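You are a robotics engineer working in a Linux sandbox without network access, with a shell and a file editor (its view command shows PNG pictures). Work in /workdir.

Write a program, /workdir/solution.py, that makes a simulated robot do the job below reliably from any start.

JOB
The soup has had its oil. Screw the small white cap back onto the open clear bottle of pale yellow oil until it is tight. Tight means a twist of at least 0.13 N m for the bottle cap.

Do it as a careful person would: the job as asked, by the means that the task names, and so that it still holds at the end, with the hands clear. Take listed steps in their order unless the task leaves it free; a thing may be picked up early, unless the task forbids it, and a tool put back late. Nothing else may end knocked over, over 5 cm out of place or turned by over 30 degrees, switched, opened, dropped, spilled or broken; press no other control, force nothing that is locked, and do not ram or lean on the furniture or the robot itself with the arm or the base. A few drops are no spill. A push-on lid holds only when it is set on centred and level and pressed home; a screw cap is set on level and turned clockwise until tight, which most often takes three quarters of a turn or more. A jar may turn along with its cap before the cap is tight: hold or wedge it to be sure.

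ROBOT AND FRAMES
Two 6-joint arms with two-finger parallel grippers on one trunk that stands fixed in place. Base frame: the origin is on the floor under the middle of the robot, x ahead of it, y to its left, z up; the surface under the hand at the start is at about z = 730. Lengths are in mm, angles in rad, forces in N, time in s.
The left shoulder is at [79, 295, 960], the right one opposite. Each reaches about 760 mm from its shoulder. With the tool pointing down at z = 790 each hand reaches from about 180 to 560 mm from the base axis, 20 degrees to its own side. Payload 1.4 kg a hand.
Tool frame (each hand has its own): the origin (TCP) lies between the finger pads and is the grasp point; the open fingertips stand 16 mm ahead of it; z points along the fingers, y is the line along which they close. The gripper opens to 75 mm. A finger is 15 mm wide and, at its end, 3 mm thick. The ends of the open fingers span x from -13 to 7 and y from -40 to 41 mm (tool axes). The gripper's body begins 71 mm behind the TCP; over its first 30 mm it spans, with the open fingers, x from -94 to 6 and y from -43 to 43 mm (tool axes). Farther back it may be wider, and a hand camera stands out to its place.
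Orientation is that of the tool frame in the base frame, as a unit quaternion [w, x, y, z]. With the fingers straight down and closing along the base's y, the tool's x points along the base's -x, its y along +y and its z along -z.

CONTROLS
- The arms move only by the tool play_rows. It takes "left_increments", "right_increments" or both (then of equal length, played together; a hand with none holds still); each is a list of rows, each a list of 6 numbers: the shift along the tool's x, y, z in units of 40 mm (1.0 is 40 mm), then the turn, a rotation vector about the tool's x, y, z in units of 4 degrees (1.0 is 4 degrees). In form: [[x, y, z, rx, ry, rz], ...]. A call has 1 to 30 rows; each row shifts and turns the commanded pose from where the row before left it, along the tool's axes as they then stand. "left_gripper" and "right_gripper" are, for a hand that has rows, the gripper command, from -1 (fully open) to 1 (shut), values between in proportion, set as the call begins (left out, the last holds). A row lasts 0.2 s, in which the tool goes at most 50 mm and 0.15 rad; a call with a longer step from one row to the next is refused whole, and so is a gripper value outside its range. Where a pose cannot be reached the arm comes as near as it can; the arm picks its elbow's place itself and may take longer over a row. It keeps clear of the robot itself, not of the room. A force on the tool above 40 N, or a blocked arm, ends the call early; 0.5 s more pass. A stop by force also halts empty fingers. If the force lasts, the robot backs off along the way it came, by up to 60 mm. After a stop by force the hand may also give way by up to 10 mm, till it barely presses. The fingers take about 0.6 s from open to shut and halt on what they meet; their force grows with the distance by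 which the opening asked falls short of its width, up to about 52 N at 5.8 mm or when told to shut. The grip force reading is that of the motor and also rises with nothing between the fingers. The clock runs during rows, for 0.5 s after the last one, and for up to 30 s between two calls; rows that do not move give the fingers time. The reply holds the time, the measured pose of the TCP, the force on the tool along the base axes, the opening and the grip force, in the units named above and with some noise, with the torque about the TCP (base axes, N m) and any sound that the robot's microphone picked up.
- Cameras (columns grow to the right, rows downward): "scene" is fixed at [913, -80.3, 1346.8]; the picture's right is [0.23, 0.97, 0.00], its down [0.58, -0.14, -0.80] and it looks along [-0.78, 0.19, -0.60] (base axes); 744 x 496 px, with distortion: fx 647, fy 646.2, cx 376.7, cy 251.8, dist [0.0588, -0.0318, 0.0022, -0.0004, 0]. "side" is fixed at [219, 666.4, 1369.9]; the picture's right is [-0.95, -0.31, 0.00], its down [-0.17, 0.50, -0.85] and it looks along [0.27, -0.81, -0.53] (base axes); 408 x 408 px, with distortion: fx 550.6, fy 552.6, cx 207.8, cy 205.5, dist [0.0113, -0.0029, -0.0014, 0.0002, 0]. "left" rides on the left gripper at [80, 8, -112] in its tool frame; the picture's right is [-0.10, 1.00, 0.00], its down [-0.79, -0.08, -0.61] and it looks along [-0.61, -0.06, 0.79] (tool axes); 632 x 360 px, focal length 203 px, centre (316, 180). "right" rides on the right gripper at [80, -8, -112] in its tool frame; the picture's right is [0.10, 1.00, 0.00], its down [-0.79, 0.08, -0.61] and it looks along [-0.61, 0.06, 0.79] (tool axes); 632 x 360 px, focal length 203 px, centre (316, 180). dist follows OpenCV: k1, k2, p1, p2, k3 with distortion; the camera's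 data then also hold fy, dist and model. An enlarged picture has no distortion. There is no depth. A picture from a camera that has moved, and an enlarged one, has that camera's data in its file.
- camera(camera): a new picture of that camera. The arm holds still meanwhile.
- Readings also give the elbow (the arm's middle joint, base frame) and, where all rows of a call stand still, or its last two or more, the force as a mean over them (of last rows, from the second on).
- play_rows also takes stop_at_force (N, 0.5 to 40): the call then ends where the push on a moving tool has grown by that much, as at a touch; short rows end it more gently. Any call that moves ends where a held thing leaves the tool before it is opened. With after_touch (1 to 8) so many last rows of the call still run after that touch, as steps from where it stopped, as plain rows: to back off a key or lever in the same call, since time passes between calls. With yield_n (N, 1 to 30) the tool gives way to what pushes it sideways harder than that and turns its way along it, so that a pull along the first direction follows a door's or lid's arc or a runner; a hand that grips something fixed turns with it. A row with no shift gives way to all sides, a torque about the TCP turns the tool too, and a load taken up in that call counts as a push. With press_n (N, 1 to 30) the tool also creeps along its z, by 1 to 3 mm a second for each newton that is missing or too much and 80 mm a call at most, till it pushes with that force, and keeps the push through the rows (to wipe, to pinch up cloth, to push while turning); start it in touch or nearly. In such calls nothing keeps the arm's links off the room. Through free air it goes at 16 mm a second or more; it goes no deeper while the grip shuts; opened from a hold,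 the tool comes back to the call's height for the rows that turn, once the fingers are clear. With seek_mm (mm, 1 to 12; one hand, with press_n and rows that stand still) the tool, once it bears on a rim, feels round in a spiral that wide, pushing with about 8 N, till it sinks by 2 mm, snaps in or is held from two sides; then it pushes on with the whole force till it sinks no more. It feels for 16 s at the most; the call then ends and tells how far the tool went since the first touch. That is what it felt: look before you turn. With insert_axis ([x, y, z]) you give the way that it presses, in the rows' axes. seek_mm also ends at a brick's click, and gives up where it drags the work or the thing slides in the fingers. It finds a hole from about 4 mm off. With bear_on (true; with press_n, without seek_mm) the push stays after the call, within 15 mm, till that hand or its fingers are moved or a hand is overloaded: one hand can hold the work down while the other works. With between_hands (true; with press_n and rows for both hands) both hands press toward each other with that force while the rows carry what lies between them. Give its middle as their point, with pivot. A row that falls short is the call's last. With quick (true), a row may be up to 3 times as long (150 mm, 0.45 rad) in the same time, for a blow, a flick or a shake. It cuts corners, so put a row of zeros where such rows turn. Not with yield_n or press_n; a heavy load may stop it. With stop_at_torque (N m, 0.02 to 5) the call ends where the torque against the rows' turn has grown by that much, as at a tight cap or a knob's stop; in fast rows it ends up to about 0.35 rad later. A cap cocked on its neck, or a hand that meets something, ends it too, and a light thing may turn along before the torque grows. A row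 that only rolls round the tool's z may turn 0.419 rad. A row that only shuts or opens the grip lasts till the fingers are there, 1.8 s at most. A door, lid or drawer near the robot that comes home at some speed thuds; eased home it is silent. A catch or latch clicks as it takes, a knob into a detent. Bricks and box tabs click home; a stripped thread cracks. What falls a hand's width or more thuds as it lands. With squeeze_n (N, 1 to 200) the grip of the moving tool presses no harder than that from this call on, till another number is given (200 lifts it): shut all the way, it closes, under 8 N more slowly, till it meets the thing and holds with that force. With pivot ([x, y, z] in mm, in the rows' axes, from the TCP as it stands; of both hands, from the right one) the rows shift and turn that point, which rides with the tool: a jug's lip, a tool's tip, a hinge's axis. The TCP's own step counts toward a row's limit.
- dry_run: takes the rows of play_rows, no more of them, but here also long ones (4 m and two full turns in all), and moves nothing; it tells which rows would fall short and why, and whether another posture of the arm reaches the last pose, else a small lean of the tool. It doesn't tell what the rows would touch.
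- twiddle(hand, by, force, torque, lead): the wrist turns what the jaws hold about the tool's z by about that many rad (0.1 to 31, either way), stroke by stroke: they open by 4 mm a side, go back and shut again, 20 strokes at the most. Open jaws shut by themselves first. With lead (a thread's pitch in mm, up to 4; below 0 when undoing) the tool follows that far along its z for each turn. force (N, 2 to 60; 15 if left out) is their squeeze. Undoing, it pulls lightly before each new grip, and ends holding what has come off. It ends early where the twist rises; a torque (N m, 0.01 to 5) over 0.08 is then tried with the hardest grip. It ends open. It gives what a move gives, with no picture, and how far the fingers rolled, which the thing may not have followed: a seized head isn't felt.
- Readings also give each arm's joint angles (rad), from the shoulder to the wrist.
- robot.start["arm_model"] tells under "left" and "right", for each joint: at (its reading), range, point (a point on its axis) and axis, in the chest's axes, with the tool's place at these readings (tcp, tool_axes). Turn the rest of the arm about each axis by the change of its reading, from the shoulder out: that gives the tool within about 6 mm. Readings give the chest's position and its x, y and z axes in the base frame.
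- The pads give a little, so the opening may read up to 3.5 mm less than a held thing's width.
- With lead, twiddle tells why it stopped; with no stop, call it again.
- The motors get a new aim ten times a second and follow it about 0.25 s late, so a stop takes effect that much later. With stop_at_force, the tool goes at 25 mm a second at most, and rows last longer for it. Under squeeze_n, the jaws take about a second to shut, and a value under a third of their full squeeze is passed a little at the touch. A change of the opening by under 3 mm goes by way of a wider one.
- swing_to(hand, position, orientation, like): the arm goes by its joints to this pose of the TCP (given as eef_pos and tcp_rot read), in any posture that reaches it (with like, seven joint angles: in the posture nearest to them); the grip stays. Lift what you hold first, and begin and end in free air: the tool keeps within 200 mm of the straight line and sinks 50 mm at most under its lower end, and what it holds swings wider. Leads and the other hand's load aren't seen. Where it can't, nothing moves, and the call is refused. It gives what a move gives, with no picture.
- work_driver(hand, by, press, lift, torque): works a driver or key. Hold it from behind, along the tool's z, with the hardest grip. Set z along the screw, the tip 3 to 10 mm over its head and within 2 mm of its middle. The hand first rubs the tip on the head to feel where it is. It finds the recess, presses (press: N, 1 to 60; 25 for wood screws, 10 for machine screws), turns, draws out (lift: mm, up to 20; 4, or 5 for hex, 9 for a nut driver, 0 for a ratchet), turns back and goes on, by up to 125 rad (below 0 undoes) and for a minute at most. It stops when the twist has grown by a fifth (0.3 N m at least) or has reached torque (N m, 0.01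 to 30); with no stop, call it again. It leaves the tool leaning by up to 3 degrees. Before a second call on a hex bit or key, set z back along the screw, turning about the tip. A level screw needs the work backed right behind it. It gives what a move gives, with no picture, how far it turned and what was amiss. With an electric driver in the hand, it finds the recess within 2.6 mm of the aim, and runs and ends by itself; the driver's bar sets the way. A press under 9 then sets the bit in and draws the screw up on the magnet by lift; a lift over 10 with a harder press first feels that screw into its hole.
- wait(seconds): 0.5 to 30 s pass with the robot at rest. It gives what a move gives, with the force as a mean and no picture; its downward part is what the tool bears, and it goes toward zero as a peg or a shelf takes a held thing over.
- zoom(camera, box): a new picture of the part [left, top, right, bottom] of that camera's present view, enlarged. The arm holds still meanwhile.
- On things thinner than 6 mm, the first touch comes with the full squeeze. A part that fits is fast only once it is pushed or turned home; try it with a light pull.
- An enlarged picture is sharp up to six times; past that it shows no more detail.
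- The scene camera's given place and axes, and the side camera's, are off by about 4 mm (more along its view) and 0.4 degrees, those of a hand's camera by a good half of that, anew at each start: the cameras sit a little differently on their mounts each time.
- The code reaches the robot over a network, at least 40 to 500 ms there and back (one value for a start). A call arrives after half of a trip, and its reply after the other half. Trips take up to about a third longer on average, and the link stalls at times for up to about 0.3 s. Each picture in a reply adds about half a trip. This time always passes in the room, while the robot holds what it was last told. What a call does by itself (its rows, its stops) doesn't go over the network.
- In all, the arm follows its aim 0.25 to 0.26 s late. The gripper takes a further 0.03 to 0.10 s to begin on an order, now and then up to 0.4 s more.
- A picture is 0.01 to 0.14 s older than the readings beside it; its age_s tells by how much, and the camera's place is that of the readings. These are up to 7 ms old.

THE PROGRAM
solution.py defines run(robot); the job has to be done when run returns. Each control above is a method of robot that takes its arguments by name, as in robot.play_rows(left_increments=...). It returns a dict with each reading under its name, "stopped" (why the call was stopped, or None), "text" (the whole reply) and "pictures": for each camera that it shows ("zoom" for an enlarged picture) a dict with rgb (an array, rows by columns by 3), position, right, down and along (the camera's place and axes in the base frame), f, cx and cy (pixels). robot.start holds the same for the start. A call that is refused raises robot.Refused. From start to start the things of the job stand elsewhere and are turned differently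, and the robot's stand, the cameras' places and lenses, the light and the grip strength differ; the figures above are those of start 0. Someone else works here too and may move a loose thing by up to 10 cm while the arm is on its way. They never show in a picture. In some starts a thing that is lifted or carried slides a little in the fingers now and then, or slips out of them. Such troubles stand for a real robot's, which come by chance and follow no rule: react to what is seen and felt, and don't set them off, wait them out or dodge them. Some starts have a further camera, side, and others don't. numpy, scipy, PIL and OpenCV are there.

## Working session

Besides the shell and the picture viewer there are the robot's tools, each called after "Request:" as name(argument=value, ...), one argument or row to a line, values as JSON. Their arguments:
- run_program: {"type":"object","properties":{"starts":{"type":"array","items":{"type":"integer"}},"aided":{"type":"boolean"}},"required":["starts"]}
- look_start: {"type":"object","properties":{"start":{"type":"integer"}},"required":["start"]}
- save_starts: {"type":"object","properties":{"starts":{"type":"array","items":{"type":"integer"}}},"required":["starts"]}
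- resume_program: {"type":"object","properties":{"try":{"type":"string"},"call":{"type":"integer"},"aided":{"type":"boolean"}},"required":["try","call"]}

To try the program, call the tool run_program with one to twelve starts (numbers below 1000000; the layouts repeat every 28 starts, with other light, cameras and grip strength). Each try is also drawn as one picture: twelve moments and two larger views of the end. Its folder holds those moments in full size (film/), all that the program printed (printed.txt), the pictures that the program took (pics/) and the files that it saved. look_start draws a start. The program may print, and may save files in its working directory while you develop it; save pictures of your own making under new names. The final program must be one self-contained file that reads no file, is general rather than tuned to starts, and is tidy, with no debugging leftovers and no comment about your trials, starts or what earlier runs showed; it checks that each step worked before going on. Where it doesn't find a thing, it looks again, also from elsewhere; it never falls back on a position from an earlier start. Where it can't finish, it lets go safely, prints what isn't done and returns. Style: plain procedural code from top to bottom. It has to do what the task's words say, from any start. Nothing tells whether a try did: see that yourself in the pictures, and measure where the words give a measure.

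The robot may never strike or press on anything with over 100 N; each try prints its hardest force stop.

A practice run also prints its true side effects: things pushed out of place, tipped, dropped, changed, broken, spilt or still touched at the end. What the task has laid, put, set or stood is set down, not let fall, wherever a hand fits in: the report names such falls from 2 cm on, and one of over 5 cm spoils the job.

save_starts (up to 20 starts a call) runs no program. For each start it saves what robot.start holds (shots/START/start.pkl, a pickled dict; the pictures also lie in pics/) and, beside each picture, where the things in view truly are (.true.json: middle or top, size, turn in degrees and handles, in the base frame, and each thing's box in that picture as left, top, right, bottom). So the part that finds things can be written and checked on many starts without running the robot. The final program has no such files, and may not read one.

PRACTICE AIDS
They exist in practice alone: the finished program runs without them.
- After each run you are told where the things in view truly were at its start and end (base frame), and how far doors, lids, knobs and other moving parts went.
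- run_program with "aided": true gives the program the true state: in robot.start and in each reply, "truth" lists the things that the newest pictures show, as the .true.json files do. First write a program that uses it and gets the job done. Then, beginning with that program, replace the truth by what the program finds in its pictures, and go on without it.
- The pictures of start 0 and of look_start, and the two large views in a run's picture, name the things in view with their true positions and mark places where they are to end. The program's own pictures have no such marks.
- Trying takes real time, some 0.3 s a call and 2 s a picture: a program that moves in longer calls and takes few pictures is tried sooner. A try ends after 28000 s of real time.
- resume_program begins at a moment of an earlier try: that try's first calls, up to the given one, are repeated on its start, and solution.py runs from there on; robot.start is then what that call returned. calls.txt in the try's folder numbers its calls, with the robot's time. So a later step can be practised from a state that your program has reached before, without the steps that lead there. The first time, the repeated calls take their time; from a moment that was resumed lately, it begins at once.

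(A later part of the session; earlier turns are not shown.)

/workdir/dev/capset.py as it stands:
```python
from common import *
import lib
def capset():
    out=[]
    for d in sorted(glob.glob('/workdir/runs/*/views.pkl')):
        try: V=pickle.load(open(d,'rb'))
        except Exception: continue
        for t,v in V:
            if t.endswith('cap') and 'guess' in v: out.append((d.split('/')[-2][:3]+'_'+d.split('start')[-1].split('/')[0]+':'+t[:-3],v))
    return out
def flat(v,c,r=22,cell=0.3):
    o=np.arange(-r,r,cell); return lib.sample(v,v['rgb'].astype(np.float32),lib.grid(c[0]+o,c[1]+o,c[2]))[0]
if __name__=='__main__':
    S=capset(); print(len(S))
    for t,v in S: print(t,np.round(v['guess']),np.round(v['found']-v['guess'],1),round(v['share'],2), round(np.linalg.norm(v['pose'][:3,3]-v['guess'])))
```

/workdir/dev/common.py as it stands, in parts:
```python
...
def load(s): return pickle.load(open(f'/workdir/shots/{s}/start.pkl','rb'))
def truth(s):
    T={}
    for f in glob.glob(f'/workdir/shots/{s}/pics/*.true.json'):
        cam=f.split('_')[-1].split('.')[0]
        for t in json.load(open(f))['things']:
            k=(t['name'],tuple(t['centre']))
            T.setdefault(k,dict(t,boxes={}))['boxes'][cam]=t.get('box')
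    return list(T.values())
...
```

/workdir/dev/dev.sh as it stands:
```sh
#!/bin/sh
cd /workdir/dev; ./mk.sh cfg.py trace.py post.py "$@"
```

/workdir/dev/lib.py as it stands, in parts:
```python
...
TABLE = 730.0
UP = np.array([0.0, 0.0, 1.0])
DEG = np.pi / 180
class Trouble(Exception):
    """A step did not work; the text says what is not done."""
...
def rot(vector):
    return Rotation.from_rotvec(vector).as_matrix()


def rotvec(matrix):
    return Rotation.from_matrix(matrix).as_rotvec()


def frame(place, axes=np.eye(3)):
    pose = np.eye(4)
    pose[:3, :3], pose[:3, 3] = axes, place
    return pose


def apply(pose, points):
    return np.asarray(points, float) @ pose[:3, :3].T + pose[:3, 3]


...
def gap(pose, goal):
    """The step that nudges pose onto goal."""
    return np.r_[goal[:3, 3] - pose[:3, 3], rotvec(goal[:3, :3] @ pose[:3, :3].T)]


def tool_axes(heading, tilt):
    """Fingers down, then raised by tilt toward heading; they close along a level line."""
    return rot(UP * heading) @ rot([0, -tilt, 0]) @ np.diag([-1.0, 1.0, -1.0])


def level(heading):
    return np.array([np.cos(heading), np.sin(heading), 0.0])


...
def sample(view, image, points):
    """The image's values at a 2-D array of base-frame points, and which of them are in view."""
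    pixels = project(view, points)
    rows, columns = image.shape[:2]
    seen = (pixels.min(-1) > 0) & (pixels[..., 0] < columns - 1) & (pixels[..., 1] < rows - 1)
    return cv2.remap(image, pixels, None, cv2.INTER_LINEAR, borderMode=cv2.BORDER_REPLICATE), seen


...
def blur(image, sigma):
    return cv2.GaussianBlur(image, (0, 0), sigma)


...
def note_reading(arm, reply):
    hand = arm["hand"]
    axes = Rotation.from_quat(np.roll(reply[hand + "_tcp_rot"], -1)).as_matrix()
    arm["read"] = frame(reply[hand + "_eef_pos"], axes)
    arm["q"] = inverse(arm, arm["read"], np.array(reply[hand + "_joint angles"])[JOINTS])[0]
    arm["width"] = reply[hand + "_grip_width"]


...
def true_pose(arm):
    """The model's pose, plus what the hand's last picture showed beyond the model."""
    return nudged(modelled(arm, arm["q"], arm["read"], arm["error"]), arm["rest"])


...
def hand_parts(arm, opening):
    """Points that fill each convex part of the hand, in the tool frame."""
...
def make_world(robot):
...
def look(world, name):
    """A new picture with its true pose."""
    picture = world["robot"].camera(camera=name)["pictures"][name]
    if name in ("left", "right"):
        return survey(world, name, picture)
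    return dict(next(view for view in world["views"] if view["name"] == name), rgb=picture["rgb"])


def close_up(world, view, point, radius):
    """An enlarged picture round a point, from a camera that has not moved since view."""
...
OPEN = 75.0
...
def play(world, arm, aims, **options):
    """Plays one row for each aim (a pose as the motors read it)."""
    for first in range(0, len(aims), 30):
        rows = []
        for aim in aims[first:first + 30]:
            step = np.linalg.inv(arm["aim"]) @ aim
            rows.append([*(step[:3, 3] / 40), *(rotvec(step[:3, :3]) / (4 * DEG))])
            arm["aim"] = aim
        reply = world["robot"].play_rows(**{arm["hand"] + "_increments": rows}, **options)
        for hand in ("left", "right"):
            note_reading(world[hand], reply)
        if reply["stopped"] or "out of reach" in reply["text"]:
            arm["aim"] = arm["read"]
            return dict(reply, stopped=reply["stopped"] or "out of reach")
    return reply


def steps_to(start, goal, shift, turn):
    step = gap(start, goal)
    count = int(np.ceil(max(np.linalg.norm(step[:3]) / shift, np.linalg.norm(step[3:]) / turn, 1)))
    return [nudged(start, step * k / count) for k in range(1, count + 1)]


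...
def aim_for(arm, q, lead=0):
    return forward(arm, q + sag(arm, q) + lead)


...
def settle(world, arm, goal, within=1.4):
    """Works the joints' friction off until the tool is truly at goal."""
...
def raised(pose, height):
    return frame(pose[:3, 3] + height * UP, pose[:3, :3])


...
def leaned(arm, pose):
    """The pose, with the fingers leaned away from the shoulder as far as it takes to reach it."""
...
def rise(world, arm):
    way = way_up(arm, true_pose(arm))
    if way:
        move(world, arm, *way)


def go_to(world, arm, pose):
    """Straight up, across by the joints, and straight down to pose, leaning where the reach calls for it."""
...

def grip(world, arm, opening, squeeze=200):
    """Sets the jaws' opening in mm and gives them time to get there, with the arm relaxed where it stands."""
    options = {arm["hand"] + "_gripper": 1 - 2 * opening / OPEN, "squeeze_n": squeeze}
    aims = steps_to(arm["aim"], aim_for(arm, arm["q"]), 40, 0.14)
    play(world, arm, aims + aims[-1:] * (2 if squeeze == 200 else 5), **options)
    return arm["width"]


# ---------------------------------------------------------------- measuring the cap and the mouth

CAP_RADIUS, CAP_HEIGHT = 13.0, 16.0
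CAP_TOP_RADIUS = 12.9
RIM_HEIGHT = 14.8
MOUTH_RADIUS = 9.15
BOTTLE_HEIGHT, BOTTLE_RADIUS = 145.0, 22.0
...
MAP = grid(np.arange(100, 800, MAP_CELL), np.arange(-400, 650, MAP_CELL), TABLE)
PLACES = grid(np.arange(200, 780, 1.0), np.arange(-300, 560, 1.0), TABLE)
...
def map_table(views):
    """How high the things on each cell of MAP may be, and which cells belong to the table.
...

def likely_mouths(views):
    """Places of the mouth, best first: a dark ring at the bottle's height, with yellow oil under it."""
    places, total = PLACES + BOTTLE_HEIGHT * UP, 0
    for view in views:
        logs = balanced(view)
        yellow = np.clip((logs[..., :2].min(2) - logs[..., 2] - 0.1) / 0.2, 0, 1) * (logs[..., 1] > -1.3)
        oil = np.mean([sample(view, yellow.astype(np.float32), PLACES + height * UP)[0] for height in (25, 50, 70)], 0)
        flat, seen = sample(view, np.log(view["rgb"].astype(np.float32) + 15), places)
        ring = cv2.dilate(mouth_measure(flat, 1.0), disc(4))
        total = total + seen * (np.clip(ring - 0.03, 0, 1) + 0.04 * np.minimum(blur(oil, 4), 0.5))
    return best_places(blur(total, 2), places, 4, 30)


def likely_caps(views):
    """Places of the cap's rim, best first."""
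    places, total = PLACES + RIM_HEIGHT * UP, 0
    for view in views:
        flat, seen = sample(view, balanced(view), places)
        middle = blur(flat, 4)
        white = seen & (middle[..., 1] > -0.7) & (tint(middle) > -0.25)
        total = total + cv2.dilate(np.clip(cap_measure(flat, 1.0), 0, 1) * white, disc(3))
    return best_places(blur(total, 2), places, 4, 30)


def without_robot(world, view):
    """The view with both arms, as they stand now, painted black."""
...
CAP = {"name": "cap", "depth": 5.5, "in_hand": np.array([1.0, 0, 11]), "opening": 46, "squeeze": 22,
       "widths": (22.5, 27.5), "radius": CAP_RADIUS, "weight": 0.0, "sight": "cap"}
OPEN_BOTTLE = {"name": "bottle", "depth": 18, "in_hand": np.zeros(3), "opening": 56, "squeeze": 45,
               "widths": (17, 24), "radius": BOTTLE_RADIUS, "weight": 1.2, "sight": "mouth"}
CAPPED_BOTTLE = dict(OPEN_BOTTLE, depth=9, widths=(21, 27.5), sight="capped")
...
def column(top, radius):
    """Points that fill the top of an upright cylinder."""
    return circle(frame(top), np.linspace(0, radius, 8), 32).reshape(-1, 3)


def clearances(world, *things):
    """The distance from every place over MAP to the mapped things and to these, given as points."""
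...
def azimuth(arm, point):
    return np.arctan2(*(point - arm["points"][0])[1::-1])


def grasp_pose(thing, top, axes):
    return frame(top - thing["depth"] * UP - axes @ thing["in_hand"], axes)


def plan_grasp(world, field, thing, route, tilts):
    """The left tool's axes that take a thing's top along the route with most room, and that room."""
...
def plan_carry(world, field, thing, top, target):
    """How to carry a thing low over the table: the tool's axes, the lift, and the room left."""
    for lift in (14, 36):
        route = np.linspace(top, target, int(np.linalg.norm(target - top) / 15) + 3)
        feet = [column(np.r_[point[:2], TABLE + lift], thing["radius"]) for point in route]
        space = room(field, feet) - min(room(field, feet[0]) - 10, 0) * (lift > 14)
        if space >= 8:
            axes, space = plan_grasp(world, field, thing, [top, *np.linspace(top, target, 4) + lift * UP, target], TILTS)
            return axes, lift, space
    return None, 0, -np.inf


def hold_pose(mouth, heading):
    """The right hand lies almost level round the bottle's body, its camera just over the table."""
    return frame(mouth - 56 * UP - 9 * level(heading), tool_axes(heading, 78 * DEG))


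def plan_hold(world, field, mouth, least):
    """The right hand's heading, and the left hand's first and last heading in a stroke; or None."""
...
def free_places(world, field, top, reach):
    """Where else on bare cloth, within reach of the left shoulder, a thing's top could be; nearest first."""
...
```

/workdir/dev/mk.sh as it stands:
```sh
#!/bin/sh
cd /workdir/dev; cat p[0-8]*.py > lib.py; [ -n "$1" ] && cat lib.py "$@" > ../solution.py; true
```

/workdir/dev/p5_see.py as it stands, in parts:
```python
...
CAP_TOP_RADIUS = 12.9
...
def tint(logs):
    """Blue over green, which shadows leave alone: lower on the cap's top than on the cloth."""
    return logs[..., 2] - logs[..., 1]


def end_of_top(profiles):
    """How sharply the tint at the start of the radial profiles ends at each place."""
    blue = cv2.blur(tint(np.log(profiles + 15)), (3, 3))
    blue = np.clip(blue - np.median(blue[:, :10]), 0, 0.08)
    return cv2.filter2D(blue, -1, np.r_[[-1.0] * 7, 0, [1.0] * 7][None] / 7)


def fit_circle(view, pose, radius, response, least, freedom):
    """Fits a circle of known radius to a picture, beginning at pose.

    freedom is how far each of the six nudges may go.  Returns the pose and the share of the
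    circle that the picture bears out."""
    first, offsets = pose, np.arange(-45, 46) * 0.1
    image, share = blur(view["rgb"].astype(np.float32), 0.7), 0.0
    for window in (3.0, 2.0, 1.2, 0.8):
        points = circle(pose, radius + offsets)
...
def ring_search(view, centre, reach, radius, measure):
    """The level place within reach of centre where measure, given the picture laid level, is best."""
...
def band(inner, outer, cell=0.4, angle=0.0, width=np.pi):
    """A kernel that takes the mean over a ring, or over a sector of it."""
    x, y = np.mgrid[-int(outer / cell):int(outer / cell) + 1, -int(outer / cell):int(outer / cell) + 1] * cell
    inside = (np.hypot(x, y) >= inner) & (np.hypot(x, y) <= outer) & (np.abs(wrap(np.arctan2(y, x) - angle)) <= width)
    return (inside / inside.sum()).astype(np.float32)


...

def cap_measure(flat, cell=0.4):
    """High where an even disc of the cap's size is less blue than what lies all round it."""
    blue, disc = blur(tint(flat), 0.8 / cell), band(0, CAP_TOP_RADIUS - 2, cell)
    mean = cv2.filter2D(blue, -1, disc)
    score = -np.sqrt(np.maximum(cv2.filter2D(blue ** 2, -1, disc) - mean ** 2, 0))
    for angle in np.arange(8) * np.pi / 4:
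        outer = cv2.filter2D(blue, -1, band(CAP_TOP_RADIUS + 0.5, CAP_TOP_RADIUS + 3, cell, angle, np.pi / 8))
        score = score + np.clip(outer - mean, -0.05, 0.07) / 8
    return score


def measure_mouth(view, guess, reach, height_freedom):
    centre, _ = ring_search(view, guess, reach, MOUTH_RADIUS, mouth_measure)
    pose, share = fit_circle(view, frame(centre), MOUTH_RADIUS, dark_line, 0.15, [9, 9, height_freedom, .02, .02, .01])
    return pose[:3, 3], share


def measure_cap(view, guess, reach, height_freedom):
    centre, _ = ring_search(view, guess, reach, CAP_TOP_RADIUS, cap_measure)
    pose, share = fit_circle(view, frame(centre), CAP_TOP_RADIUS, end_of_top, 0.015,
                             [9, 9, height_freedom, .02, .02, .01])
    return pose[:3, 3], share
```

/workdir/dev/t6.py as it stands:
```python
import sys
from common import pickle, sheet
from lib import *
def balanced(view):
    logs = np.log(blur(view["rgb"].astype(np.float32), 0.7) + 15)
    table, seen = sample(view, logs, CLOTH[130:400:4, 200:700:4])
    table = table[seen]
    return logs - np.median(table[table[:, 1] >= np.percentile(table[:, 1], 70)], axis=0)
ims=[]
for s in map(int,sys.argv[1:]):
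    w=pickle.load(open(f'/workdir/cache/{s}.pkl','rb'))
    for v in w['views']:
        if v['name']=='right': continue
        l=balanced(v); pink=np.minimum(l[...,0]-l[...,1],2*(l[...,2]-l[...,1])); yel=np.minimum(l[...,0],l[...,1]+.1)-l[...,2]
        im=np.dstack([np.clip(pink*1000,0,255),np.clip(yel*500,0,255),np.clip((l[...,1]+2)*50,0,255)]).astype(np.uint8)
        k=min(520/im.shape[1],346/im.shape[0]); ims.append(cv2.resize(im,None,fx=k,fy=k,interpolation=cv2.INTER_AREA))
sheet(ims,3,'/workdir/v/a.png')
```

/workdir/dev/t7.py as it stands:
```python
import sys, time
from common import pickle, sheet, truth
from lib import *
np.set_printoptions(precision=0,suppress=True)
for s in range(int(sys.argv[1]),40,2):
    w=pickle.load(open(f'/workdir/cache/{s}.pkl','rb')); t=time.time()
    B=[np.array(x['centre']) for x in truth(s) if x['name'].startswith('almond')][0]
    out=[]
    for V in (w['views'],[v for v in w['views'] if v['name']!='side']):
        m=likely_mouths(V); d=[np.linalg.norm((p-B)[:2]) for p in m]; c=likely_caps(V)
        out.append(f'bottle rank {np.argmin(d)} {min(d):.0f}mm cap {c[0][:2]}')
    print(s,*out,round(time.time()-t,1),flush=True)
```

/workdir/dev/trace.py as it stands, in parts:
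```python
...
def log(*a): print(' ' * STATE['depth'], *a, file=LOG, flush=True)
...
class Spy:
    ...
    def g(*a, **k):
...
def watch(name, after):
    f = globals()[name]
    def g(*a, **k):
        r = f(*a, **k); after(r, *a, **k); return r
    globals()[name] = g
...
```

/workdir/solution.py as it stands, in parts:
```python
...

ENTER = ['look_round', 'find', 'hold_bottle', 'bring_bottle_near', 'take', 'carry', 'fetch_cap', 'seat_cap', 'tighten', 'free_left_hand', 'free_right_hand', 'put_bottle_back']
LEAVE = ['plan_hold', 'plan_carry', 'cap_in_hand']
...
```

Request:
resume_program(
  try="025_start27",
  call=58,
)

```text
start 27: the program ran to its end; ended at 280 s after 89 calls; force stops 0; side effects: almond oil/cap is still touched; picture: runs/028_start27/film.png
truly, at the start (base frame, mm): almond oil bottle middle [404.0, 75.0, 802.0], turned -129.0 degrees; green pepper piece middle [489.0, -152.0, 824.0], turned 90.0 degrees; cabbage piece middle [505.0, -124.0, 825.0], turned 90.0 degrees; salt shaker middle [410.0, 370.0, 774.0], turned 100.0 degrees; tomato piece middle [484.0, -195.0, 821.0], turned 90.0 degrees; onion piece middle [521.0, -105.0, 823.0], turned 90.0 degrees; marrow piece middle [500.0, -173.0, 823.0], turned 90.0 degrees; cabbage piece middle [518.0, -150.0, 825.0], turned 90.0 degrees; onion piece middle [528.0, -130.0, 823.0], turned 90.0 degrees; bottle cap middle [452.0, -306.0, 867.0], turned 87.0 degrees; marrow piece middle [498.0, -231.0, 824.0], turned 90.0 degrees; marrow piece middle [536.0, -160.0, 825.0], turned 90.0 degrees; marrow piece middle [558.0, -92.0, 825.0], turned 90.0 degrees; tomato piece middle [528.0, -193.0, 820.0], turned 90.0 degrees; pumpkin piece middle [556.0, -112.0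, 822.0], turned 90.0 degrees; tomato piece middle [551.0, -140.0, 822.0], turned 90.0 degrees
truly, at the end (base frame, mm): almond oil bottle middle [397.0, 77.0, 802.0], turned -88.0 degrees; bottle cap middle [374.0, 315.0, 977.0], turned 92.0 degrees; bottle cap middle [452.0, -306.0, 867.0], turned 87.0 degrees; salt shaker middle [410.0, 370.0, 774.0], turned 100.0 degrees; olive oil bottle middle [452.0, -306.0, 804.0], turned 87.0 degrees; pepper shaker middle [400.0, 450.0, 774.0], turned 70.0 degrees; marrow piece middle [498.0, -231.0, 824.0], turned 90.0 degrees; marrow piece middle [516.0, -251.0, 825.0], turned 90.0 degrees; tomato piece middle [484.0, -195.0, 821.0], turned 90.0 degrees; onion piece middle [526.0, -228.0, 823.0], turned 90.0 degrees; marrow piece middle [500.0, -173.0, 823.0], turned 90.0 degrees; marrow piece middle [550.0, -246.0, 822.0], turned 90.0 degrees; green pepper piece middle [489.0, -152.0, 824.0], turned 90.0 degrees; cabbage piece middle [555.0, -228.0, 826.0], turned 90.0 degrees; tomato piece middle [528.0, -193.0, 820.0], turned 90.0 degrees; cabbage piece middle [518.0, -150.0, 825.0], turned 90.0 degrees
```

```bash
cd /workdir/dev; d=$(ls -d ../runs/* | tail -1); grep -E 'PECK|TILT|!!|cap_in_hand|Trace|Error|end|mouth' $d/log.txt | cut -c1-190 | sed 's/stopped in row.*//'
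```

```text
 cap_in_hand  left [ 1.2 -0.   3.5] -> [0.4 0.3 5.1]
 cap_in_hand  left [0.4 0.3 5.1] -> [2.4 1.6 5.8]
 #8 mouth [399.4  75.2 875. ] -> [ 0.6 -0.  -0.6] share 0.82
 PECK 0 0 [0. 0. 0.] [-0.2  1.2 -9.8] [-0.8, -0.1, 1.6] 162
   PECK home [  0.1   0.9 -10.7] [2.3, -1.0, 7.0]
 cap_in_hand  left [2.4 1.6 5.8] -> [2.1 1.7 6.2]
 #20 mouth [400.   75.1 875. ] -> [-0.8 -0.6 -0.8] share 0.92
 PECK 1 0 [0. 0. 0.] [ 1.   0.7 -9.7] [0.1, -1.1, 2.2] 179
   PECK home [ -1.3   1.3 -11.4] [3.8, -0.7, 7.9]
 cap_in_hand  left [2.1 1.7 6.2] -> [2.  1.6 6.4]
 #33 mouth [399.2  74.6 875. ] -> [-0.1 -0.2 -0.8] share 0.90
 PECK 2 0 [0. 0. 0.] [ 0.3 -0.7 -2. ] [-1.3, 0.4, 6.5] 197
 PECK 2 1 [-0.6  0.   0. ] [ -0.5   1.3 -10.1] [0.2, -0.4, 1.5] 199
   PECK home [ -0.5   1.4 -12.1] [3.3, -0.6, 7.8]
 cap_in_hand  left [2.  1.6 6.4] -> [1.9 1.6 6.5]
 #47 mouth [399.1  74.4 875. ] -> [-0.5 -0.  -0.9] share 0.94
 PECK 3 0 [0. 0. 0.] [ 0.1  0.5 -1.9] [2.7, -1.5, 7.0] 216
 PECK 3 1 [-0.4 -0.5  0. ] [-0.7 -0.7 -1.9] [3.2, -1.9, 8.1] 219
 PECK 3 2 [0.9 0.2 0. ] [ 2.6  0.3 -8.9] [-0.8, 0.0, 2.0] 221
   PECK home [  0.5   0.6 -12. ] [3.9, -1.2, 6.8]
 cap_in_hand  left [1.9 1.6 6.5] -> [1.8 1.2 6.6]
 #62 mouth [398.6  74.4 875. ] -> [ 0.   0.3 -0.9] share 0.96
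 PECK 4 0 [0. 0. 0.] [ 0.   0.8 -9.5] [-1.0, 1.2, 0.8] 238
   PECK home [  0.8   0.2 -12. ] [3.8, -1.6, 6.3]
 cap_in_hand  left [1.8 1.2 6.6] -> [1.6 1.4 7. ]
 #74 mouth [398.6  74.6 875. ] -> [-0.3 -0.  -0.9] share 0.79
 PECK 5 0 [0. 0. 0.] [-0.7  0.8 -3.3] [1.7, -0.3, 7.1] 256
   PECK home [ 0.3  0.1 -4.6] [0.6, 0.0, 9.9]
 end 89 280.0 real 539
```

```bash
cd /workdir/dev; python3 - <<'E'
import re
s=open('p5_see.py').read()
a=s.index('def end_of_top'); b=s.index('def fit_circle')
s=s[:a]+'''def end_of_top(profiles):
    """How sharply the tint rises at each place of the radial profiles from the lowest before it."""
    blue = cv2.blur(tint(np.log(profiles + 15)), (3, 3))
    lowest = np.minimum.accumulate(cv2.blur(blue, (9, 1)), axis=1)
    return cv2.filter2D(np.clip(blue - lowest, 0, 0.08), -1, np.r_[[-1.0] * 7, 0, [1.0] * 7][None] / 7)


'''+s[b:]
a=s.index('def cap_measure'); b=s.index('def measure_mouth')
s=s[:a]+'''def cap_measure(flat, cell=0.4):
    """High where the edge of an even disc of the cap's size is less blue than what lies round it."""
    blue, inside = blur(tint(flat), 0.4 / cell), band(0, CAP_TOP_RADIUS - 3, cell)
    mean = cv2.filter2D(blue, -1, inside)
    score = -np.sqrt(np.maximum(cv2.filter2D(blur(blue, 0.7 / cell) ** 2, -1, inside) - mean ** 2, 0))
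    for angle in np.arange(8) * np.pi / 4:
        edge, outer = (cv2.filter2D(blue, -1, band(CAP_TOP_RADIUS + a, CAP_TOP_RADIUS + b, cell, angle, np.pi / 8))
                       for a, b in ((-2, -0.4), (0.5, 3)))
        score = score + np.clip(outer - edge, -0.05, 0.07) / 8
    return score


'''+s[b:]
a=s.index('def measure_cap')
s=s[:a]+'''def measure_cap(view, guess, reach, height_freedom):
    fits = [fit_circle(view, frame(ring_search(view, guess, within, CAP_TOP_RADIUS, cap_measure)[0]), CAP_TOP_RADIUS,
                       end_of_top, 0.015, [9, 9, height_freedom, .02, .02, .01]) for within in (reach, 3)]
    pose, share = max(fits, key=lambda fit: fit[1])
    return pose[:3, 3], share
'''
open('p5_see.py','w').write(s)
E
./mk.sh; cat > t13.py <<'E'
from capset import *
for t,v in capset():
    near=np.linalg.norm(v['pose'][:3,3]-v['guess'])<152
    c,sc=lib.ring_search(v,v['guess'],6 if near else 20,lib.CAP_TOP_RADIUS,lib.cap_measure)
    p,sh=lib.measure_cap(v,v['guess'],6 if near else 20,1.0 if near else .7)
    d=p-v['found']
    print(t,'ring',np.round((c-p)[:2],1),round(float(sc),3),'new-old',np.round(d,1),round(v['share'],2),round(sh,2))
E
python3 t13.py | awk 'NR<=48'
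```

```text
022_27:10 ring [ 0.6 -0.1] 0.047 new-old [ 0.1 -0.1 -0.2] 0.82 0.82
023_0:10 ring [ 0.4 -0.4] 0.053 new-old [-0.  0.  0.] 0.99 0.99
023_0:38 ring [-0.3 -0.7] 0.059 new-old [-0.   0.   0.1] 0.83 0.86
023_0:42 ring [-0.5 -0.8] 0.042 new-old [-0.  0. -0.] 0.79 0.75
023_0:48 ring [0.3 0.4] 0.029 new-old [ 0.   0.1 -0.2] 0.67 0.69
023_26:10 ring [ 0.5 -0.2] 0.047 new-old [-0.2  0.   0.1] 0.69 0.9
023_27:10 ring [ 0.6 -0.5] 0.048 new-old [ 0.1 -0.  -0.1] 0.86 0.89
023_27:37 ring [ 0.6 -0.2] 0.047 new-old [ 0.5 -0.2 -0.5] 0.85 0.88
023_27:52 ring [0.1 0. ] 0.048 new-old [ 0.3 -0.1 -0.3] 0.83 0.79
023_27:58 ring [-1.7  0.8] 0.058 new-old [ 0.3 -0.1 -0.4] 0.69 0.74
023_27:62 ring [-0.6 -0.2] 0.022 new-old [-0.1 -0.1  0.2] 0.81 0.76
023_27:70 ring [-0.9  1. ] 0.031 new-old [ 0.1  0.1 -0.3] 0.81 0.74
025_10:10 ring [ 0.7 -0.3] 0.048 new-old [ 0.  -0.  -0.1] 0.88 0.9
025_10:53 ring [ 0.8 -0.6] 0.045 new-old [ 0.1 -0.  -0.1] 0.86 0.89
025_10:64 ring [ 0.5 -0.4] 0.048 new-old [ 0.1 -0.1 -0.2] 0.96 0.99
025_10:69 ring [ 1.  -0.6] 0.046 new-old [ 0.2 -0.1 -0.2] 0.83 0.83
025_10:86 ring [ 0.1 -0.4] 0.051 new-old [ 0.1 -0.  -0.2] 0.9 0.9
025_10:95 ring [-2.7  1.2] 0.059 new-old [ 0.1 -0.2 -0.4] 0.54 0.62
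025_10:100 ring [-0.8  0.3] 0.016 new-old [-0.  -0.1  0.1] 0.58 0.6
025_10:178 ring [-1.   1.1] 0.049 new-old [ 0.1  0.  -0.2] 0.57 0.64
025_17:10 ring [ 0.2 -0.1] 0.053 new-old [ 0.1  0.  -0.2] 0.92 0.94
025_17:36 ring [ 0.2 -0.2] 0.052 new-old [ 0.1  0.  -0.2] 0.93 0.93
025_17:62 ring [0.2 0.1] 0.052 new-old [ 0.1 -0.  -0.1] 0.92 0.93
025_17:88 ring [ 0.3 -0.1] 0.053 new-old [ 0.1  0.  -0.1] 0.96 0.97
025_26:10 ring [ 0.7 -0.1] 0.047 new-old [ 0.2 -0.1 -0.2] 0.86 0.93
025_26:53 ring [ 0.8 -0.4] 0.044 new-old [ 9.8 -3.8  0.5] 0.33 0.89
025_26:60 ring [ 0.6 -0. ] 0.045 new-old [ 0.1 -0.1 -0.2] 0.75 0.89
025_26:65 ring [ 0.9 -0.1] 0.043 new-old [10.2 -4.   0.3] 0.35 0.88
025_26:72 ring [0.2 0. ] 0.045 new-old [ 0.3 -0.1 -0.5] 0.81 0.94
025_26:77 ring [ 0.4 -0.1] 0.042 new-old [10.3 -3.9  0.4] 0.32 0.9
025_26:84 ring [ 0.3 -0.2] 0.045 new-old [ 0.2 -0.1 -0.4] 0.75 0.97
025_26:89 ring [ 0.3 -0.2] 0.044 new-old [10.1 -3.9  0.3] 0.36 0.88
025_27:10 ring [ 0.6 -0.2] 0.047 new-old [ 0.2 -0.1 -0.3] 0.89 0.9
025_27:37 ring [ 0.7 -0.5] 0.047 new-old [ 0.7 -0.3 -0.6] 0.83 0.86
025_27:51 ring [0.4 0. ] 0.048 new-old [ 0.   0.  -0.1] 0.93 0.97
025_27:60 ring [-2.3  1.9] 0.059 new-old [ 2.8 -1.7 -2.7] 0.71 0.67
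025_27:65 ring [-2.  -5.9] 0.02 new-old [-0.  -0.1  0. ] 0.62 0.62
025_27:77 ring [-2.2 -4.7] 0.02 new-old [ 0.1  0.1 -0.2] 0.65 0.71
026_27:2 ring [-2.4 -0.3] 0.052 new-old [ 2.1 -0.  -1.3] 0.56 0.54
026_27:7 ring [-2.7 -4.9] 0.023 new-old [ 0.   0.1 -0.2] 0.46 0.46
026_27:20 ring [-2.2 -5.1] 0.021 new-old [-0.1 -0.1  0. ] 0.68 0.68
026_27:33 ring [-2.3 -5.3] 0.022 new-old [-0.1 -0.   0. ] 0.72 0.71
026_27:45 ring [-1.8 -4.3] 0.022 new-old [-0.  -0.2  0.1] 0.67 0.68
026_27:63 ring [-2.  -5.2] 0.022 new-old [-0.  -0.1  0.1] 0.67 0.72
026_27:75 ring [-0.5 -0.1] 0.02 new-old [-0.   0.  -0.1] 0.67 0.68
026_27:85 ring [-2.1 -4.2] 0.022 new-old [ 0.  -0.2  0.2] 0.74 0.68
026_27:95 ring [-1.6 -4.2] 0.021 new-old [-0.1 -0.  -0.1] 0.72 0.68
026_27:107 ring [-2.1 -5.3] 0.023 new-old [ 0. -0. -0.] 0.47 0.46
```

```bash
cd /workdir/dev; ls ../cache | wc -l; cat > t14.py <<'E'
from common import *
import lib
out=[]
for s in sorted(int(f[:-4]) for f in os.listdir('/workdir/cache')):
    w=pickle.load(open(f'/workdir/cache/{s}.pkl','rb'))
    T=[t for t in truth(s) if t['name']=='bottle cap' and t['centre'][2]<760]
    if not T: out.append(f'{s}:?'); continue
    views=[lib.without_robot(w,v) for v in w['views']]
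    c=lib.likely_caps(views)
    d=[np.linalg.norm((p-T[0]['centre'])[:2]) for p in c]
    out.append(f'{s}:{int(np.argmin(d))}({min(d):.0f})')
print(*out)
E
time python3 t14.py
```

```text
40
0:? 1:? 2:? 3:? 4:? 5:? 6:? 7:? 8:? 9:? 10:? 11:? 12:? 13:? 14:? 15:? 16:? 17:? 18:? 19:? 20:0(1) 21:? 22:? 23:? 24:? 25:? 26:? 27:? 28:? 29:? 30:? 31:? 32:? 33:? 34:? 35:? 36:? 37:? 38:? 39:?
real	0m4.270s
user	0m3.691s
sys	0m0.474s
```

```bash
cd /workdir/dev; grep -n -i "cap" t6.py t7.py t8.py | head -8 | cut -c1-260
```

```text
t7.py:10:        m=likely_mouths(V); d=[np.linalg.norm((p-B)[:2]) for p in m]; c=likely_caps(V)
t7.py:11:        out.append(f'bottle rank {np.argmin(d)} {min(d):.0f}mm cap {c[0][:2]}')
```

```bash
cd /workdir/dev; python3 - <<'E'
s=open('/workdir/runs/025_start27/solution.py').read()
open('/workdir/dev/oldlib.py','w').write(s[:s.index("ENTER = [")])
E
cat > t14.py <<'E'
from common import *
import lib, oldlib
out=[]
for s in sorted(int(f[:-4]) for f in os.listdir('/workdir/cache')):
    w=pickle.load(open(f'/workdir/cache/{s}.pkl','rb'))
    views=[lib.without_robot(w,v) for v in w['views']]
    c=lib.likely_caps(views); o=oldlib.likely_caps(views)
    same=np.linalg.norm(c[0]-o[0])<6
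    out.append(f'{s}:{c[0][0]:.0f},{c[0][1]:.0f}'+('' if same else f' OLD {o[0][:2]} rank {np.argmin([np.linalg.norm(p-o[0]) for p in c])}'))
print(*out,sep='; ')
E
time python3 t14.py
```

```text
0:539,89; 1:590,91; 2:590,143; 3:592,91; 4:592,92; 5:367,34 OLD [325. 277.] rank 0; 6:591,92; 7:540,39; 8:541,37; 9:589,87; 10:590,88; 11:539,88; 12:589,137; 13:591,87; 14:589,138; 15:641,139; 16:590,139; 17:544,141; 18:591,138; 19:539,140; 20:354,411; 21:539,42; 22:540,89; 23:541,91; 24:588,142; 25:590,85; 26:591,92; 27:590,89; 28:538,90; 29:592,90; 30:590,143; 31:589,94; 32:590,90; 33:542,89; 34:590,91; 35:539,42; 36:540,39; 37:589,90; 38:590,90; 39:539,89
real	3m5.302s
user	2m52.561s
sys	0m10.324s
```

```bash
cd /workdir/dev; cp p8_job.py old_p8.txt; python3 - <<'E'
s=open('p4_move.py').read()
a=s.index('    for first in range(0, len(aims), 30):'); b=s.index('def steps_to')
s=s[:a]+'''    for first in range(0, len(aims), 30):
        chain = np.array([arm["aim"], *aims[first:first + 30]])
        steps = np.linalg.inv(chain[:-1]) @ chain[1:]
        rows = np.c_[steps[:, :3, 3] / 40, rotvec(steps[:, :3, :3]) / (4 * DEG)]
        reply = world["robot"].play_rows(**{arm["hand"] + "_increments": rows.tolist()}, **options)
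        arm["aim"] = chain[-1]
        for hand in ("left", "right"):
            note_reading(world[hand], reply)
        if reply["stopped"] or "out of reach" in reply["text"]:
            arm["aim"] = arm["read"]
            return dict(reply, stopped=reply["stopped"] or "out of reach")
    return reply


'''+s[b:]
a=s.index('def grip(')
s=s[:a]+'''def grip(world, arm, opening, squeeze=200):
    """Sets the jaws' opening in mm and waits till they stand still, with the arm relaxed where it is."""
    options = {arm["hand"] + "_gripper": 1 - 2 * opening / OPEN, "squeeze_n": squeeze}
    aims = steps_to(arm["aim"], aim_for(arm, arm["q"]), 40, 0.14)
    play(world, arm, aims + aims[-1:] * 3, **options)
    before = np.inf
    while abs(arm["width"] - opening) > 2 and abs(arm["width"] - before) > 0.6:
        before = arm["width"]
        play(world, arm, [arm["aim"]])
    return arm["width"]


'''
open('p4_move.py','w').write(s)

s=open('p6_find.py').read()
s=s.replace('''def likely_caps(views):
    """Places of the cap's rim, best first."""
    places, total = PLACES + RIM_HEIGHT * UP, 0''','''def likely_caps(views, height):
    """Places of the cap's rim, best first."""
    places, total = PLACES + height * UP, 0''')
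s=s.replace('''def likely_mouths(views):''','''def likely_mouths(views, height):''').replace("places, total = PLACES + BOTTLE_HEIGHT * UP, 0","places, total = PLACES + height * UP, 0")
s=s.replace("PLACES + height * UP)[0] for height in (25, 50, 70)], 0)","PLACES + up * UP)[0] for up in (25, 50, 70)], 0)")
open('p6_find.py','w').write(s)

s=open('p7_plan.py').read()
s=s.replace("for lift in (14, 36):","for lift in (18, 38):").replace("(lift > 14)","(lift > 18)")
open('p7_plan.py','w').write(s)
E
cat > p8_job.py <<'E'
# ---------------------------------------------------------------- finding the bottle and the cap

PARKED = {"left": frame([370, 310, 990], tool_axes(-10 * DEG, 0)), "right": frame([330, -340, 1000], tool_axes(0, 0))}
LOOKOUTS = [frame(place, tool_axes(heading * DEG, tilt * DEG)) for place, heading, tilt in (
    ([480, 200, 970], 30, 10), ([410, 70, 990], -60, 0), ([560, 60, 990], -20, 20),
    ([480, -30, 1000], -40, 20), ([340, 160, 1000], -70, 15), ([560, 260, 990], 0, 20))]
# For each thing to be seen: its name, how it is searched for and measured, its height over the
# table, the least share of its circle that must show, and the first lookout.
SIGHTS = {"cap": ("cap", likely_caps, measure_cap, RIM_HEIGHT, 0.5, 0),
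          "mouth": ("open bottle", likely_mouths, measure_mouth, BOTTLE_HEIGHT, 0.45, 1),
          "capped": ("closed bottle", likely_caps, measure_cap, BOTTLE_HEIGHT + 3, 0.4, 1)}


def fixed_views(world):
    return [without_robot(world, look(world, name)) for name in world["cameras"][:-2]]


def locate(world, sight, guess, reach=20, view=None):
    """The bottle's mouth or the cap's rim near guess, by the left camera; None if it is not there."""
    _, _, measure, height, least, _ = SIGHTS[sight]
    guess = np.r_[guess[:2], TABLE + height]
    point, share = measure(close_up(world, view or look(world, "left"), guess, reach + 30), guess, reach, 0.7)
    return point if share >= least else None


def find(world, sight, views):
    """Searches the whole table, from one lookout after another; adds the pictures to views."""
    name, likely, _, height, _, first = SIGHTS[sight]
    for pose in LOOKOUTS[first:] + LOOKOUTS[:first]:
        go_to(world, world["left"], pose)
        view = look(world, "left")
        views.append(without_robot(world, view))
        for guess in likely(views[-5:], height)[:3]:
            point = locate(world, sight, guess, 15, view)
            if point is not None:
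                return point
    raise Trouble(f"the {name} is nowhere to be seen")


def look_round(world):
    """Finds the bottle and the cap, and maps everything else."""
    views = world.pop("first views", [])
    for pose in (frame([390, -130, 990], tool_axes(80 * DEG, 0)), PARKED["right"]):
        go_to(world, world["right"], pose)
        views.append(without_robot(world, look(world, "right")))
    views += fixed_views(world)
    world["cap"] = find(world, "cap", views)
    world["mouth"] = find(world, "mouth", views)
    world["tops"], world["table"] = map_table(views)
    for top, radius in ((world["mouth"], 36), (world["cap"], 28)):
        world["tops"][np.linalg.norm((MAP - top)[..., :2], axis=2) < radius] = 0


def look_down(world, top, heading):
    go_to(world, world["left"], frame(top + 72 * UP, tool_axes(heading, 0)))
    return look(world, "left")


def confirm_mouth(world, heading, reach):
    mouth = locate(world, "mouth", world["mouth"], 20, look_down(world, world["mouth"], heading))
    if mouth is None or np.linalg.norm(mouth - world["mouth"]) > reach:
        raise Trouble("the bottle is not where it was")
    world["mouth"] = mouth


# ---------------------------------------------------------------- taking and carrying

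def still_held(world, thing):
    return thing["widths"][0] < world["left"]["width"] < thing["widths"][1]


def close_on(world, thing, pose):
    """Shuts the left hand at pose; where it has drifted meanwhile, it takes a new grip."""
    arm = world["left"]
    for last in (False, False, True):
        settle(world, arm, pose)
        if thing is not CAP:
            grip(world, arm, 0, 10)
        grip(world, arm, 0, thing["squeeze"])
        if not still_held(world, thing):
            raise Trouble(f"the left hand missed the {thing['name']}")
        drift = (np.linalg.inv(pose) @ true_pose(arm))[:3, 3]
        if last or np.all(np.abs(drift) < [3.5, 6, 2.8]):
            return
        grip(world, arm, thing["opening"])


def take(world, thing, top, axes):
    """Takes a thing with the left hand, after a last look from close by; returns its top."""
    arm = world["left"]
    grip(world, arm, thing["opening"])
    go_to(world, arm, raised(grasp_pose(thing, top, axes), 48))
    top = locate(world, thing["sight"], top)
    if top is None:
        raise Trouble(f"the {thing['name']} is not where it was")
    pose = grasp_pose(thing, top, axes)
    move(world, arm, leaned(arm, raised(pose, 30)), raised(pose, 8), shift=10)
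    move(world, arm, pose, shift=4)
    close_on(world, thing, pose)
    world["load"] = {"thing": thing, "from": true_pose(arm), "lift": 0}
    return top


def carry(world, goal, lift):
    """Carries the left hand's load level and low to goal, sets it down and lets go."""
    arm, load = world["left"], world["load"]
    load["lift"], arm["bears"] = lift, load["thing"]["weight"]
    over = frame(np.r_[true_pose(arm)[:2, 3], goal[2, 3] + lift], goal[:3, :3])
    move(world, arm, over, shift=8)
    settle(world, arm, over, 4)
    move(world, arm, raised(goal, lift), shift=14)
    set_down(world, goal)


def set_down(world, goal):
    arm = world["left"]
    move(world, arm, raised(goal, 2), shift=5, free=False)
    arm["bears"] = 0.0
    for depth in (2, 6, 10):
        move(world, arm, raised(goal, -depth), shift=3, free=False)
        if true_pose(arm)[2, 3] < goal[2, 3] + 1.5:
            break
    thing = world.pop("load")["thing"]
    held = still_held(world, thing)
    grip(world, arm, thing["opening"])
    if not held:
        raise Trouble(f"the {thing['name']} slipped out of the fingers")


def shift_thing(world, thing, top, target, axes, lift):
    top = take(world, thing, top, axes)
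    if thing is OPEN_BOTTLE:
        world.setdefault("home", top)
    carry(world, frame(np.r_[(target - top)[:2], 0]) @ world["load"]["from"], lift)


def free_left_hand(world):
    """Puts a load that is still held back where it came from, opens the hand and lifts it."""
    arm, load = world["left"], world.get("load")
    if load and still_held(world, load["thing"]):
        if load["lift"]:
            carry(world, load["from"], load["lift"])
        else:
            go_to(world, arm, raised(load["from"], 14))
            set_down(world, load["from"])
    world.pop("load", None)
    arm["bears"] = 0.0
    if arm["width"] < 39:
        grip(world, arm, CAP["opening"])
    rise(world, arm)


def free_both_hands(world):
    right = world["right"]
    go_to(world, world["left"], PARKED["left"])
    world.pop("stroke", None)
    if right["width"] < OPEN - 5:
        grip(world, right, OPEN - 25)
        grip(world, right, OPEN)
    rise(world, right)


# ---------------------------------------------------------------- making room and holding the bottle

def bring_bottle_near(world):
    """Stands the bottle where both hands can work on it; returns the plan for holding it."""
    mouth = world["mouth"]
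    plan = plan_hold(world, clearances(world), mouth, 10)
    if plan:
        return plan
    field = clearances(world, column(world["cap"], CAP_RADIUS))
    for place in free_places(world, field, mouth, 435):
        plan = np.linalg.norm((place - world["cap"])[:2]) > 110 and plan_hold(world, field, place, 20)
        if plan:
            axes, lift, space = plan_carry(world, field, OPEN_BOTTLE, mouth, place)
            if space > -8:
                shift_thing(world, OPEN_BOTTLE, mouth, place, axes, lift)
                world["mouth"] = place
                return plan
    raise Trouble("there is no place where both hands reach the bottle")


def beside_holder(world, pose):
    """The clearances with the bottle, and the right hand at pose, as further obstacles."""
    holder = apply(pose, hand_parts(world["right"], OPEN)).reshape(-1, 3)
    return clearances(world, column(world["mouth"], BOTTLE_RADIUS), holder)


def bring_cap_near(world, plan):
    """Lays the cap where the left hand can take it from straight above while the bottle is held."""
    cap, later = world["cap"], beside_holder(world, hold_pose(world["mouth"], plan["heading"]))
    if plan_grasp(world, later, CAP, [cap], [0])[1] > 12:
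        return
    field = clearances(world, column(world["mouth"], BOTTLE_RADIUS))
    for place in free_places(world, later, cap, 470):
        if plan_grasp(world, later, CAP, [place], [0])[1] > 18:
            axes, lift, space = plan_carry(world, field, CAP, cap, place)
            if space > 2:
                shift_thing(world, CAP, cap, place, axes, lift)
                world["cap"] = place
                return
    raise Trouble("the left hand has no room to take the cap")


def bottle_picture(world):
    """The scene camera's log picture of the bottle's body; not a number where the robot hides it."""
    view = without_robot(world, look(world, "scene"))
    across, down = np.meshgrid(np.arange(-18, 18.0), np.arange(45, 140.0))
    points = world["mouth"] + across[..., None] * view["pose"][:3, 0] - down[..., None] * UP
    logs = np.where(view["rgb"].any(2, keepdims=True), np.log(view["rgb"].astype(np.float32) + 15), np.nan)
    return sample(view, logs, points)[0].ravel()


def likeness(one, other):
    shown = np.isfinite(one + other)
    return np.corrcoef(one[shown], other[shown])[0, 1] if shown.mean() > 0.15 else 1.0


def hold_bottle(world, plan):
    left, right, heading = world["left"], world["right"], plan["heading"]
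    confirm_mouth(world, azimuth(left, world["mouth"]), 10)
    before, pose = bottle_picture(world), hold_pose(world["mouth"], heading)
    go_to(world, left, PARKED["left"])
    go_to(world, right, frame(pose[:3, 3] + 150 * UP - 40 * level(heading), tool_axes(heading, 45 * DEG)))
    look(world, "right")
    for height in (180, 90):
        move(world, right, raised(pose, height))
        if likeness(bottle_picture(world), before) < 0.6:
            raise Trouble("the bottle is not where it was")
    move(world, right, raised(pose, 12), shift=15)
    move(world, right, pose, shift=5)
    settle(world, right, pose, 2)
    grip(world, right, 0, 10)
    grip(world, right, 0)
    check_holder(world)
    world["stroke"] = plan["stroke"]
    confirm_mouth(world, plan["stroke"][0], 20)


def check_holder(world):
    if not 30 < world["right"]["width"] < 46:
        raise Trouble("the right hand does not hold the bottle")


# ---------------------------------------------------------------- putting the cap on

def fetch_cap(world):
    axes, space = plan_grasp(world, beside_holder(world, true_pose(world["right"])), CAP, [world["cap"]], [0])
    if space < 3:
        raise Trouble("the left hand has no room to take the cap")
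    world["cap"] = take(world, CAP, world["cap"], axes)


def cap_in_hand(world, view, expected):
    """The middle of the cap's rim in the left tool's frame."""
    arm = world["left"]
    if not still_held(world, CAP):
        raise Trouble("the cap slipped out of the fingers")
    guess = apply(true_pose(arm), expected)
    point, share = measure_cap(close_up(world, view, guess, 30), guess, 6, 1.0)
    rim = apply(np.linalg.inv(true_pose(arm)), point)
    if share < 0.3 or np.any(np.abs(rim - [1, 0, 5.5]) > [6, 4, 5]):
        raise Trouble("the cap has shifted in the fingers")
    return rim


def try_on_neck(world, rim, axes):
    """Lowers the held cap at places round the measured mouth; tells whether it sank over the neck."""
    arm, mouth, drift = world["left"], world["mouth"], np.zeros(3)
    for count in range(9):
        target = mouth + RIM_HEIGHT * UP + 0.7 * np.sqrt(count) * level(2.4 * count)
        touching = frame(target - drift - axes @ rim, axes)
        if count == 0:
            move(world, arm, raised(touching, 8), shift=8)
            settle(world, arm, raised(touching, 8), 1.2)
        move(world, arm, raised(touching, 5), raised(touching, -7), shift=2.5)
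        miss = apply(true_pose(arm), rim) - target
        drift[:2] += 0.7 * miss[:2]
        if miss[2] < -3:
            move(world, arm, raised(touching, -18), shift=2.5)
            sunk = (target - apply(true_pose(arm), rim))[2]
            if sunk > 7.5:
                return sunk < 15 and still_held(world, CAP)
    return False


def seat_cap(world):
    """Sets the cap level on the neck; returns where its rim then is."""
    arm, axes = world["left"], tool_axes(world["stroke"][0], 0)
    rim = apply(np.linalg.inv(true_pose(arm)), world["cap"]) * [1, 0, 1]
    for _ in range(3):
        go_to(world, arm, frame(world["mouth"] + 56 * UP - axes @ rim, axes))
        view = look(world, "left")
        rim = cap_in_hand(world, view, rim)
        mouth = locate(world, "mouth", world["mouth"], 8, view)
        if mouth is not None:
            world["mouth"] = mouth
        if try_on_neck(world, rim, axes):
            del world["load"]
            return apply(true_pose(arm), rim)
    raise Trouble("the cap does not go onto the neck")


def turn_cap(world, rim, start, angle):
    """Turns the left hand from start, clockwise about the cap; returns the twist that its wrist feels."""
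    pose = frame(rim) @ frame(0, rot(-angle * UP)) @ frame(-rim) @ start
    return move(world, world["left"], pose, turn=0.06)["left_moment"][2]


def regrip(world, rim, heading):
    arm, pose = world["left"], grasp_pose(CAP, rim - 2 * UP, tool_axes(heading, 0))
    grip(world, arm, 40)
    move(world, arm, pose, shift=10)
    settle(world, arm, pose, 2)


def tighten(world, rim):
    """Turns the cap, stroke by stroke and pushing lightly, till it is tight; returns the whole turn.

    The wrist's own friction is what it feels while the cap runs free; only the rest counts as twist."""
    arm, (first, last) = world["left"], world["stroke"]
    turned, strained, step = 0.0, 0.0, 16 * DEG
    friction = world.setdefault("friction", [0.08])
    for _ in range(16):
        grip(world, arm, 0, 28)
        if not still_held(world, CAP):
            raise Trouble("the cap is not between the fingers")
        check_holder(world)
        start, angle, arm["bears"] = true_pose(arm), 0.0, -3.0
        while angle < first - last - 0.01:
            step = min(step, first - last - angle)
            angle, turned = angle + step, turned + step
            felt = turn_cap(world, rim, start, angle)
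            twist = felt - np.clip(np.median(friction[:12]), 0.05, 0.2)
            friction.append(felt)
            strained = strained + step if twist > 0.17 else 0.0
            if twist > TIGHT or strained > 50 * DEG:
                arm["bears"] = 0.0
                grip(world, arm, 40)
                return turned
            step = (3 if twist > 0.08 else 8 if turned > 150 * DEG else 16) * DEG
        arm["bears"] = 0.0
        regrip(world, rim, first)
    raise Trouble("the cap turns and turns without getting tight")


def cap_on_bottle(world):
    """Where the cap's rim is, if it covers the mouth of the held bottle; else None."""
    view = look_down(world, world["mouth"], world["stroke"][0])
    if locate(world, "mouth", world["mouth"], 12, view) is not None:
        return None
    rim = locate(world, "capped", world["mouth"], 6, view)
    return np.r_[(world["mouth"] if rim is None else rim)[:2], world["mouth"][2] + 4]


# ---------------------------------------------------------------- the job

TIGHT = 0.28  # N m: about twice the least twist that counts as tight


def close_bottle(world):
    rim = cap_on_bottle(world) if "stroke" in world else None
    if rim is None:
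        free_both_hands(world)
        look_round(world)
        plan = bring_bottle_near(world)
        bring_cap_near(world, plan)
        hold_bottle(world, plan)
        fetch_cap(world)
        rim = seat_cap(world)
    else:
        regrip(world, rim, world["stroke"][0])
    tighten(world, rim)
    top = cap_on_bottle(world)
    if top is None:
        raise Trouble("the cap is not on the bottle")
    world.update(top=top, closed=True)


def put_bottle_back(world):
    thing = CAPPED_BOTTLE if "closed" in world else OPEN_BOTTLE
    free_both_hands(world)
    go_to(world, world["right"], PARKED["right"])
    top = world.pop("top", None)
    if top is None:
        top = find(world, thing["sight"], fixed_views(world))
    home = np.r_[world["home"][:2], top[2]]
    if np.linalg.norm(home - top) < 25:
        return
    axes, lift, _ = plan_carry(world, clearances(world), thing, top, home)
    if axes is None:
        raise Trouble("there is no way to carry the bottle back")
    shift_thing(world, thing, top, home, axes, lift)
    go_to(world, world["left"], raised(grasp_pose(thing, home, axes), 48))
    if locate(world, thing["sight"], home, 25) is None:
        raise Trouble("the bottle does not stand where it was set down")


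def insist(world, step, tries):
    """Does a step, beginning anew with an empty left hand after each trouble; tells whether it got done."""
    for _ in range(tries):
        try:
            free_left_hand(world)
            step(world)
            return True
        except (Trouble, world["robot"].Refused, cv2.error, np.linalg.LinAlgError) as trouble:
            print("Trouble:", trouble)
    return False


def run(robot):
    world = make_world(robot)
    world["first views"] = [without_robot(world, view) for view in world["views"]]
    if insist(world, close_bottle, 5):
        print("The cap is on and tight.")
    else:
        print("Not done: the cap is not tight on the bottle.")
    if "home" in world and not insist(world, put_bottle_back, 3):
        print("Not done: the bottle is not back in its place.")
    if not insist(world, free_both_hands, 3):
        print("Not done: the hands are not clear.")
E
cat > cfg.py <<'E'

ENTER = ['close_bottle', 'hold_bottle', 'bring_bottle_near', 'bring_cap_near', 'take', 'carry', 'fetch_cap', 'seat_cap', 'tighten', 'put_bottle_back', 'cap_on_bottle']
LEAVE = ['plan_carry', 'cap_in_hand', 'try_on_neck']
STASH = ['bring_bottle_near', 'hold_bottle', 'fetch_cap', 'seat_cap', 'tighten', 'put_bottle_back']
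E
cat > post.py <<'E'

_move = move
def move(world, arm, *g, **k):
    r = _move(world, arm, *g, **k)
    if k.get('turn') == 0.06: STATE['st'].append(f"{r['left_moment'][2]*100:.0f}/{-r['right_moment'][2]*100:.0f}")
    if k.get('shift') == 2.5: log('peck', rot(-world['stroke'][0] * UP) @ (apply(true_pose(arm), STATE['rim']) - world['mouth'] - RIM_HEIGHT * UP), 'F', r['left_force'][2])
    if arm['bears'] > 0 and np.linalg.norm(gap(g[-1], true_pose(arm))[:3]) > 5: log('loaded off', gap(g[-1], true_pose(arm))[:3], 'w', arm['width'])
    return r
_try = try_on_neck
def try_on_neck(w, rim, a): STATE['rim'] = rim; return _try(w, rim, a)
STATE['st'] = []
def _flush(w):
    if STATE['st']:
        l = STATE['robot'].last; log(f'#{STATE["robot"].n} stroke', true_pose(w['left'])[:3, 3] - w['mouth'], 'w', l['left_grip_width'], l['right_grip_width'], *STATE['st']); STATE['st'] = []
_grip = grip
def grip(w, *a): _flush(w); return _grip(w, *a)
watch('likeness', lambda r, *a: r < .9 and log('likeness', r))
watch('insist', lambda r, w, step, n: r or log('GAVE UP', step.__name__))
E
sed -i "s/^SIGHTS = {k: (globals.*/SIGHTS = {k: (*v[:2], globals()[v[2].__name__], *v[3:]) for k, v in SIGHTS.items()}/" trace.py
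./dev.sh; python3 -c "import lib"; python3 -m pyflakes lib.py 2>&1 | head
```

```text
python3.13: No module named pyflakes
```

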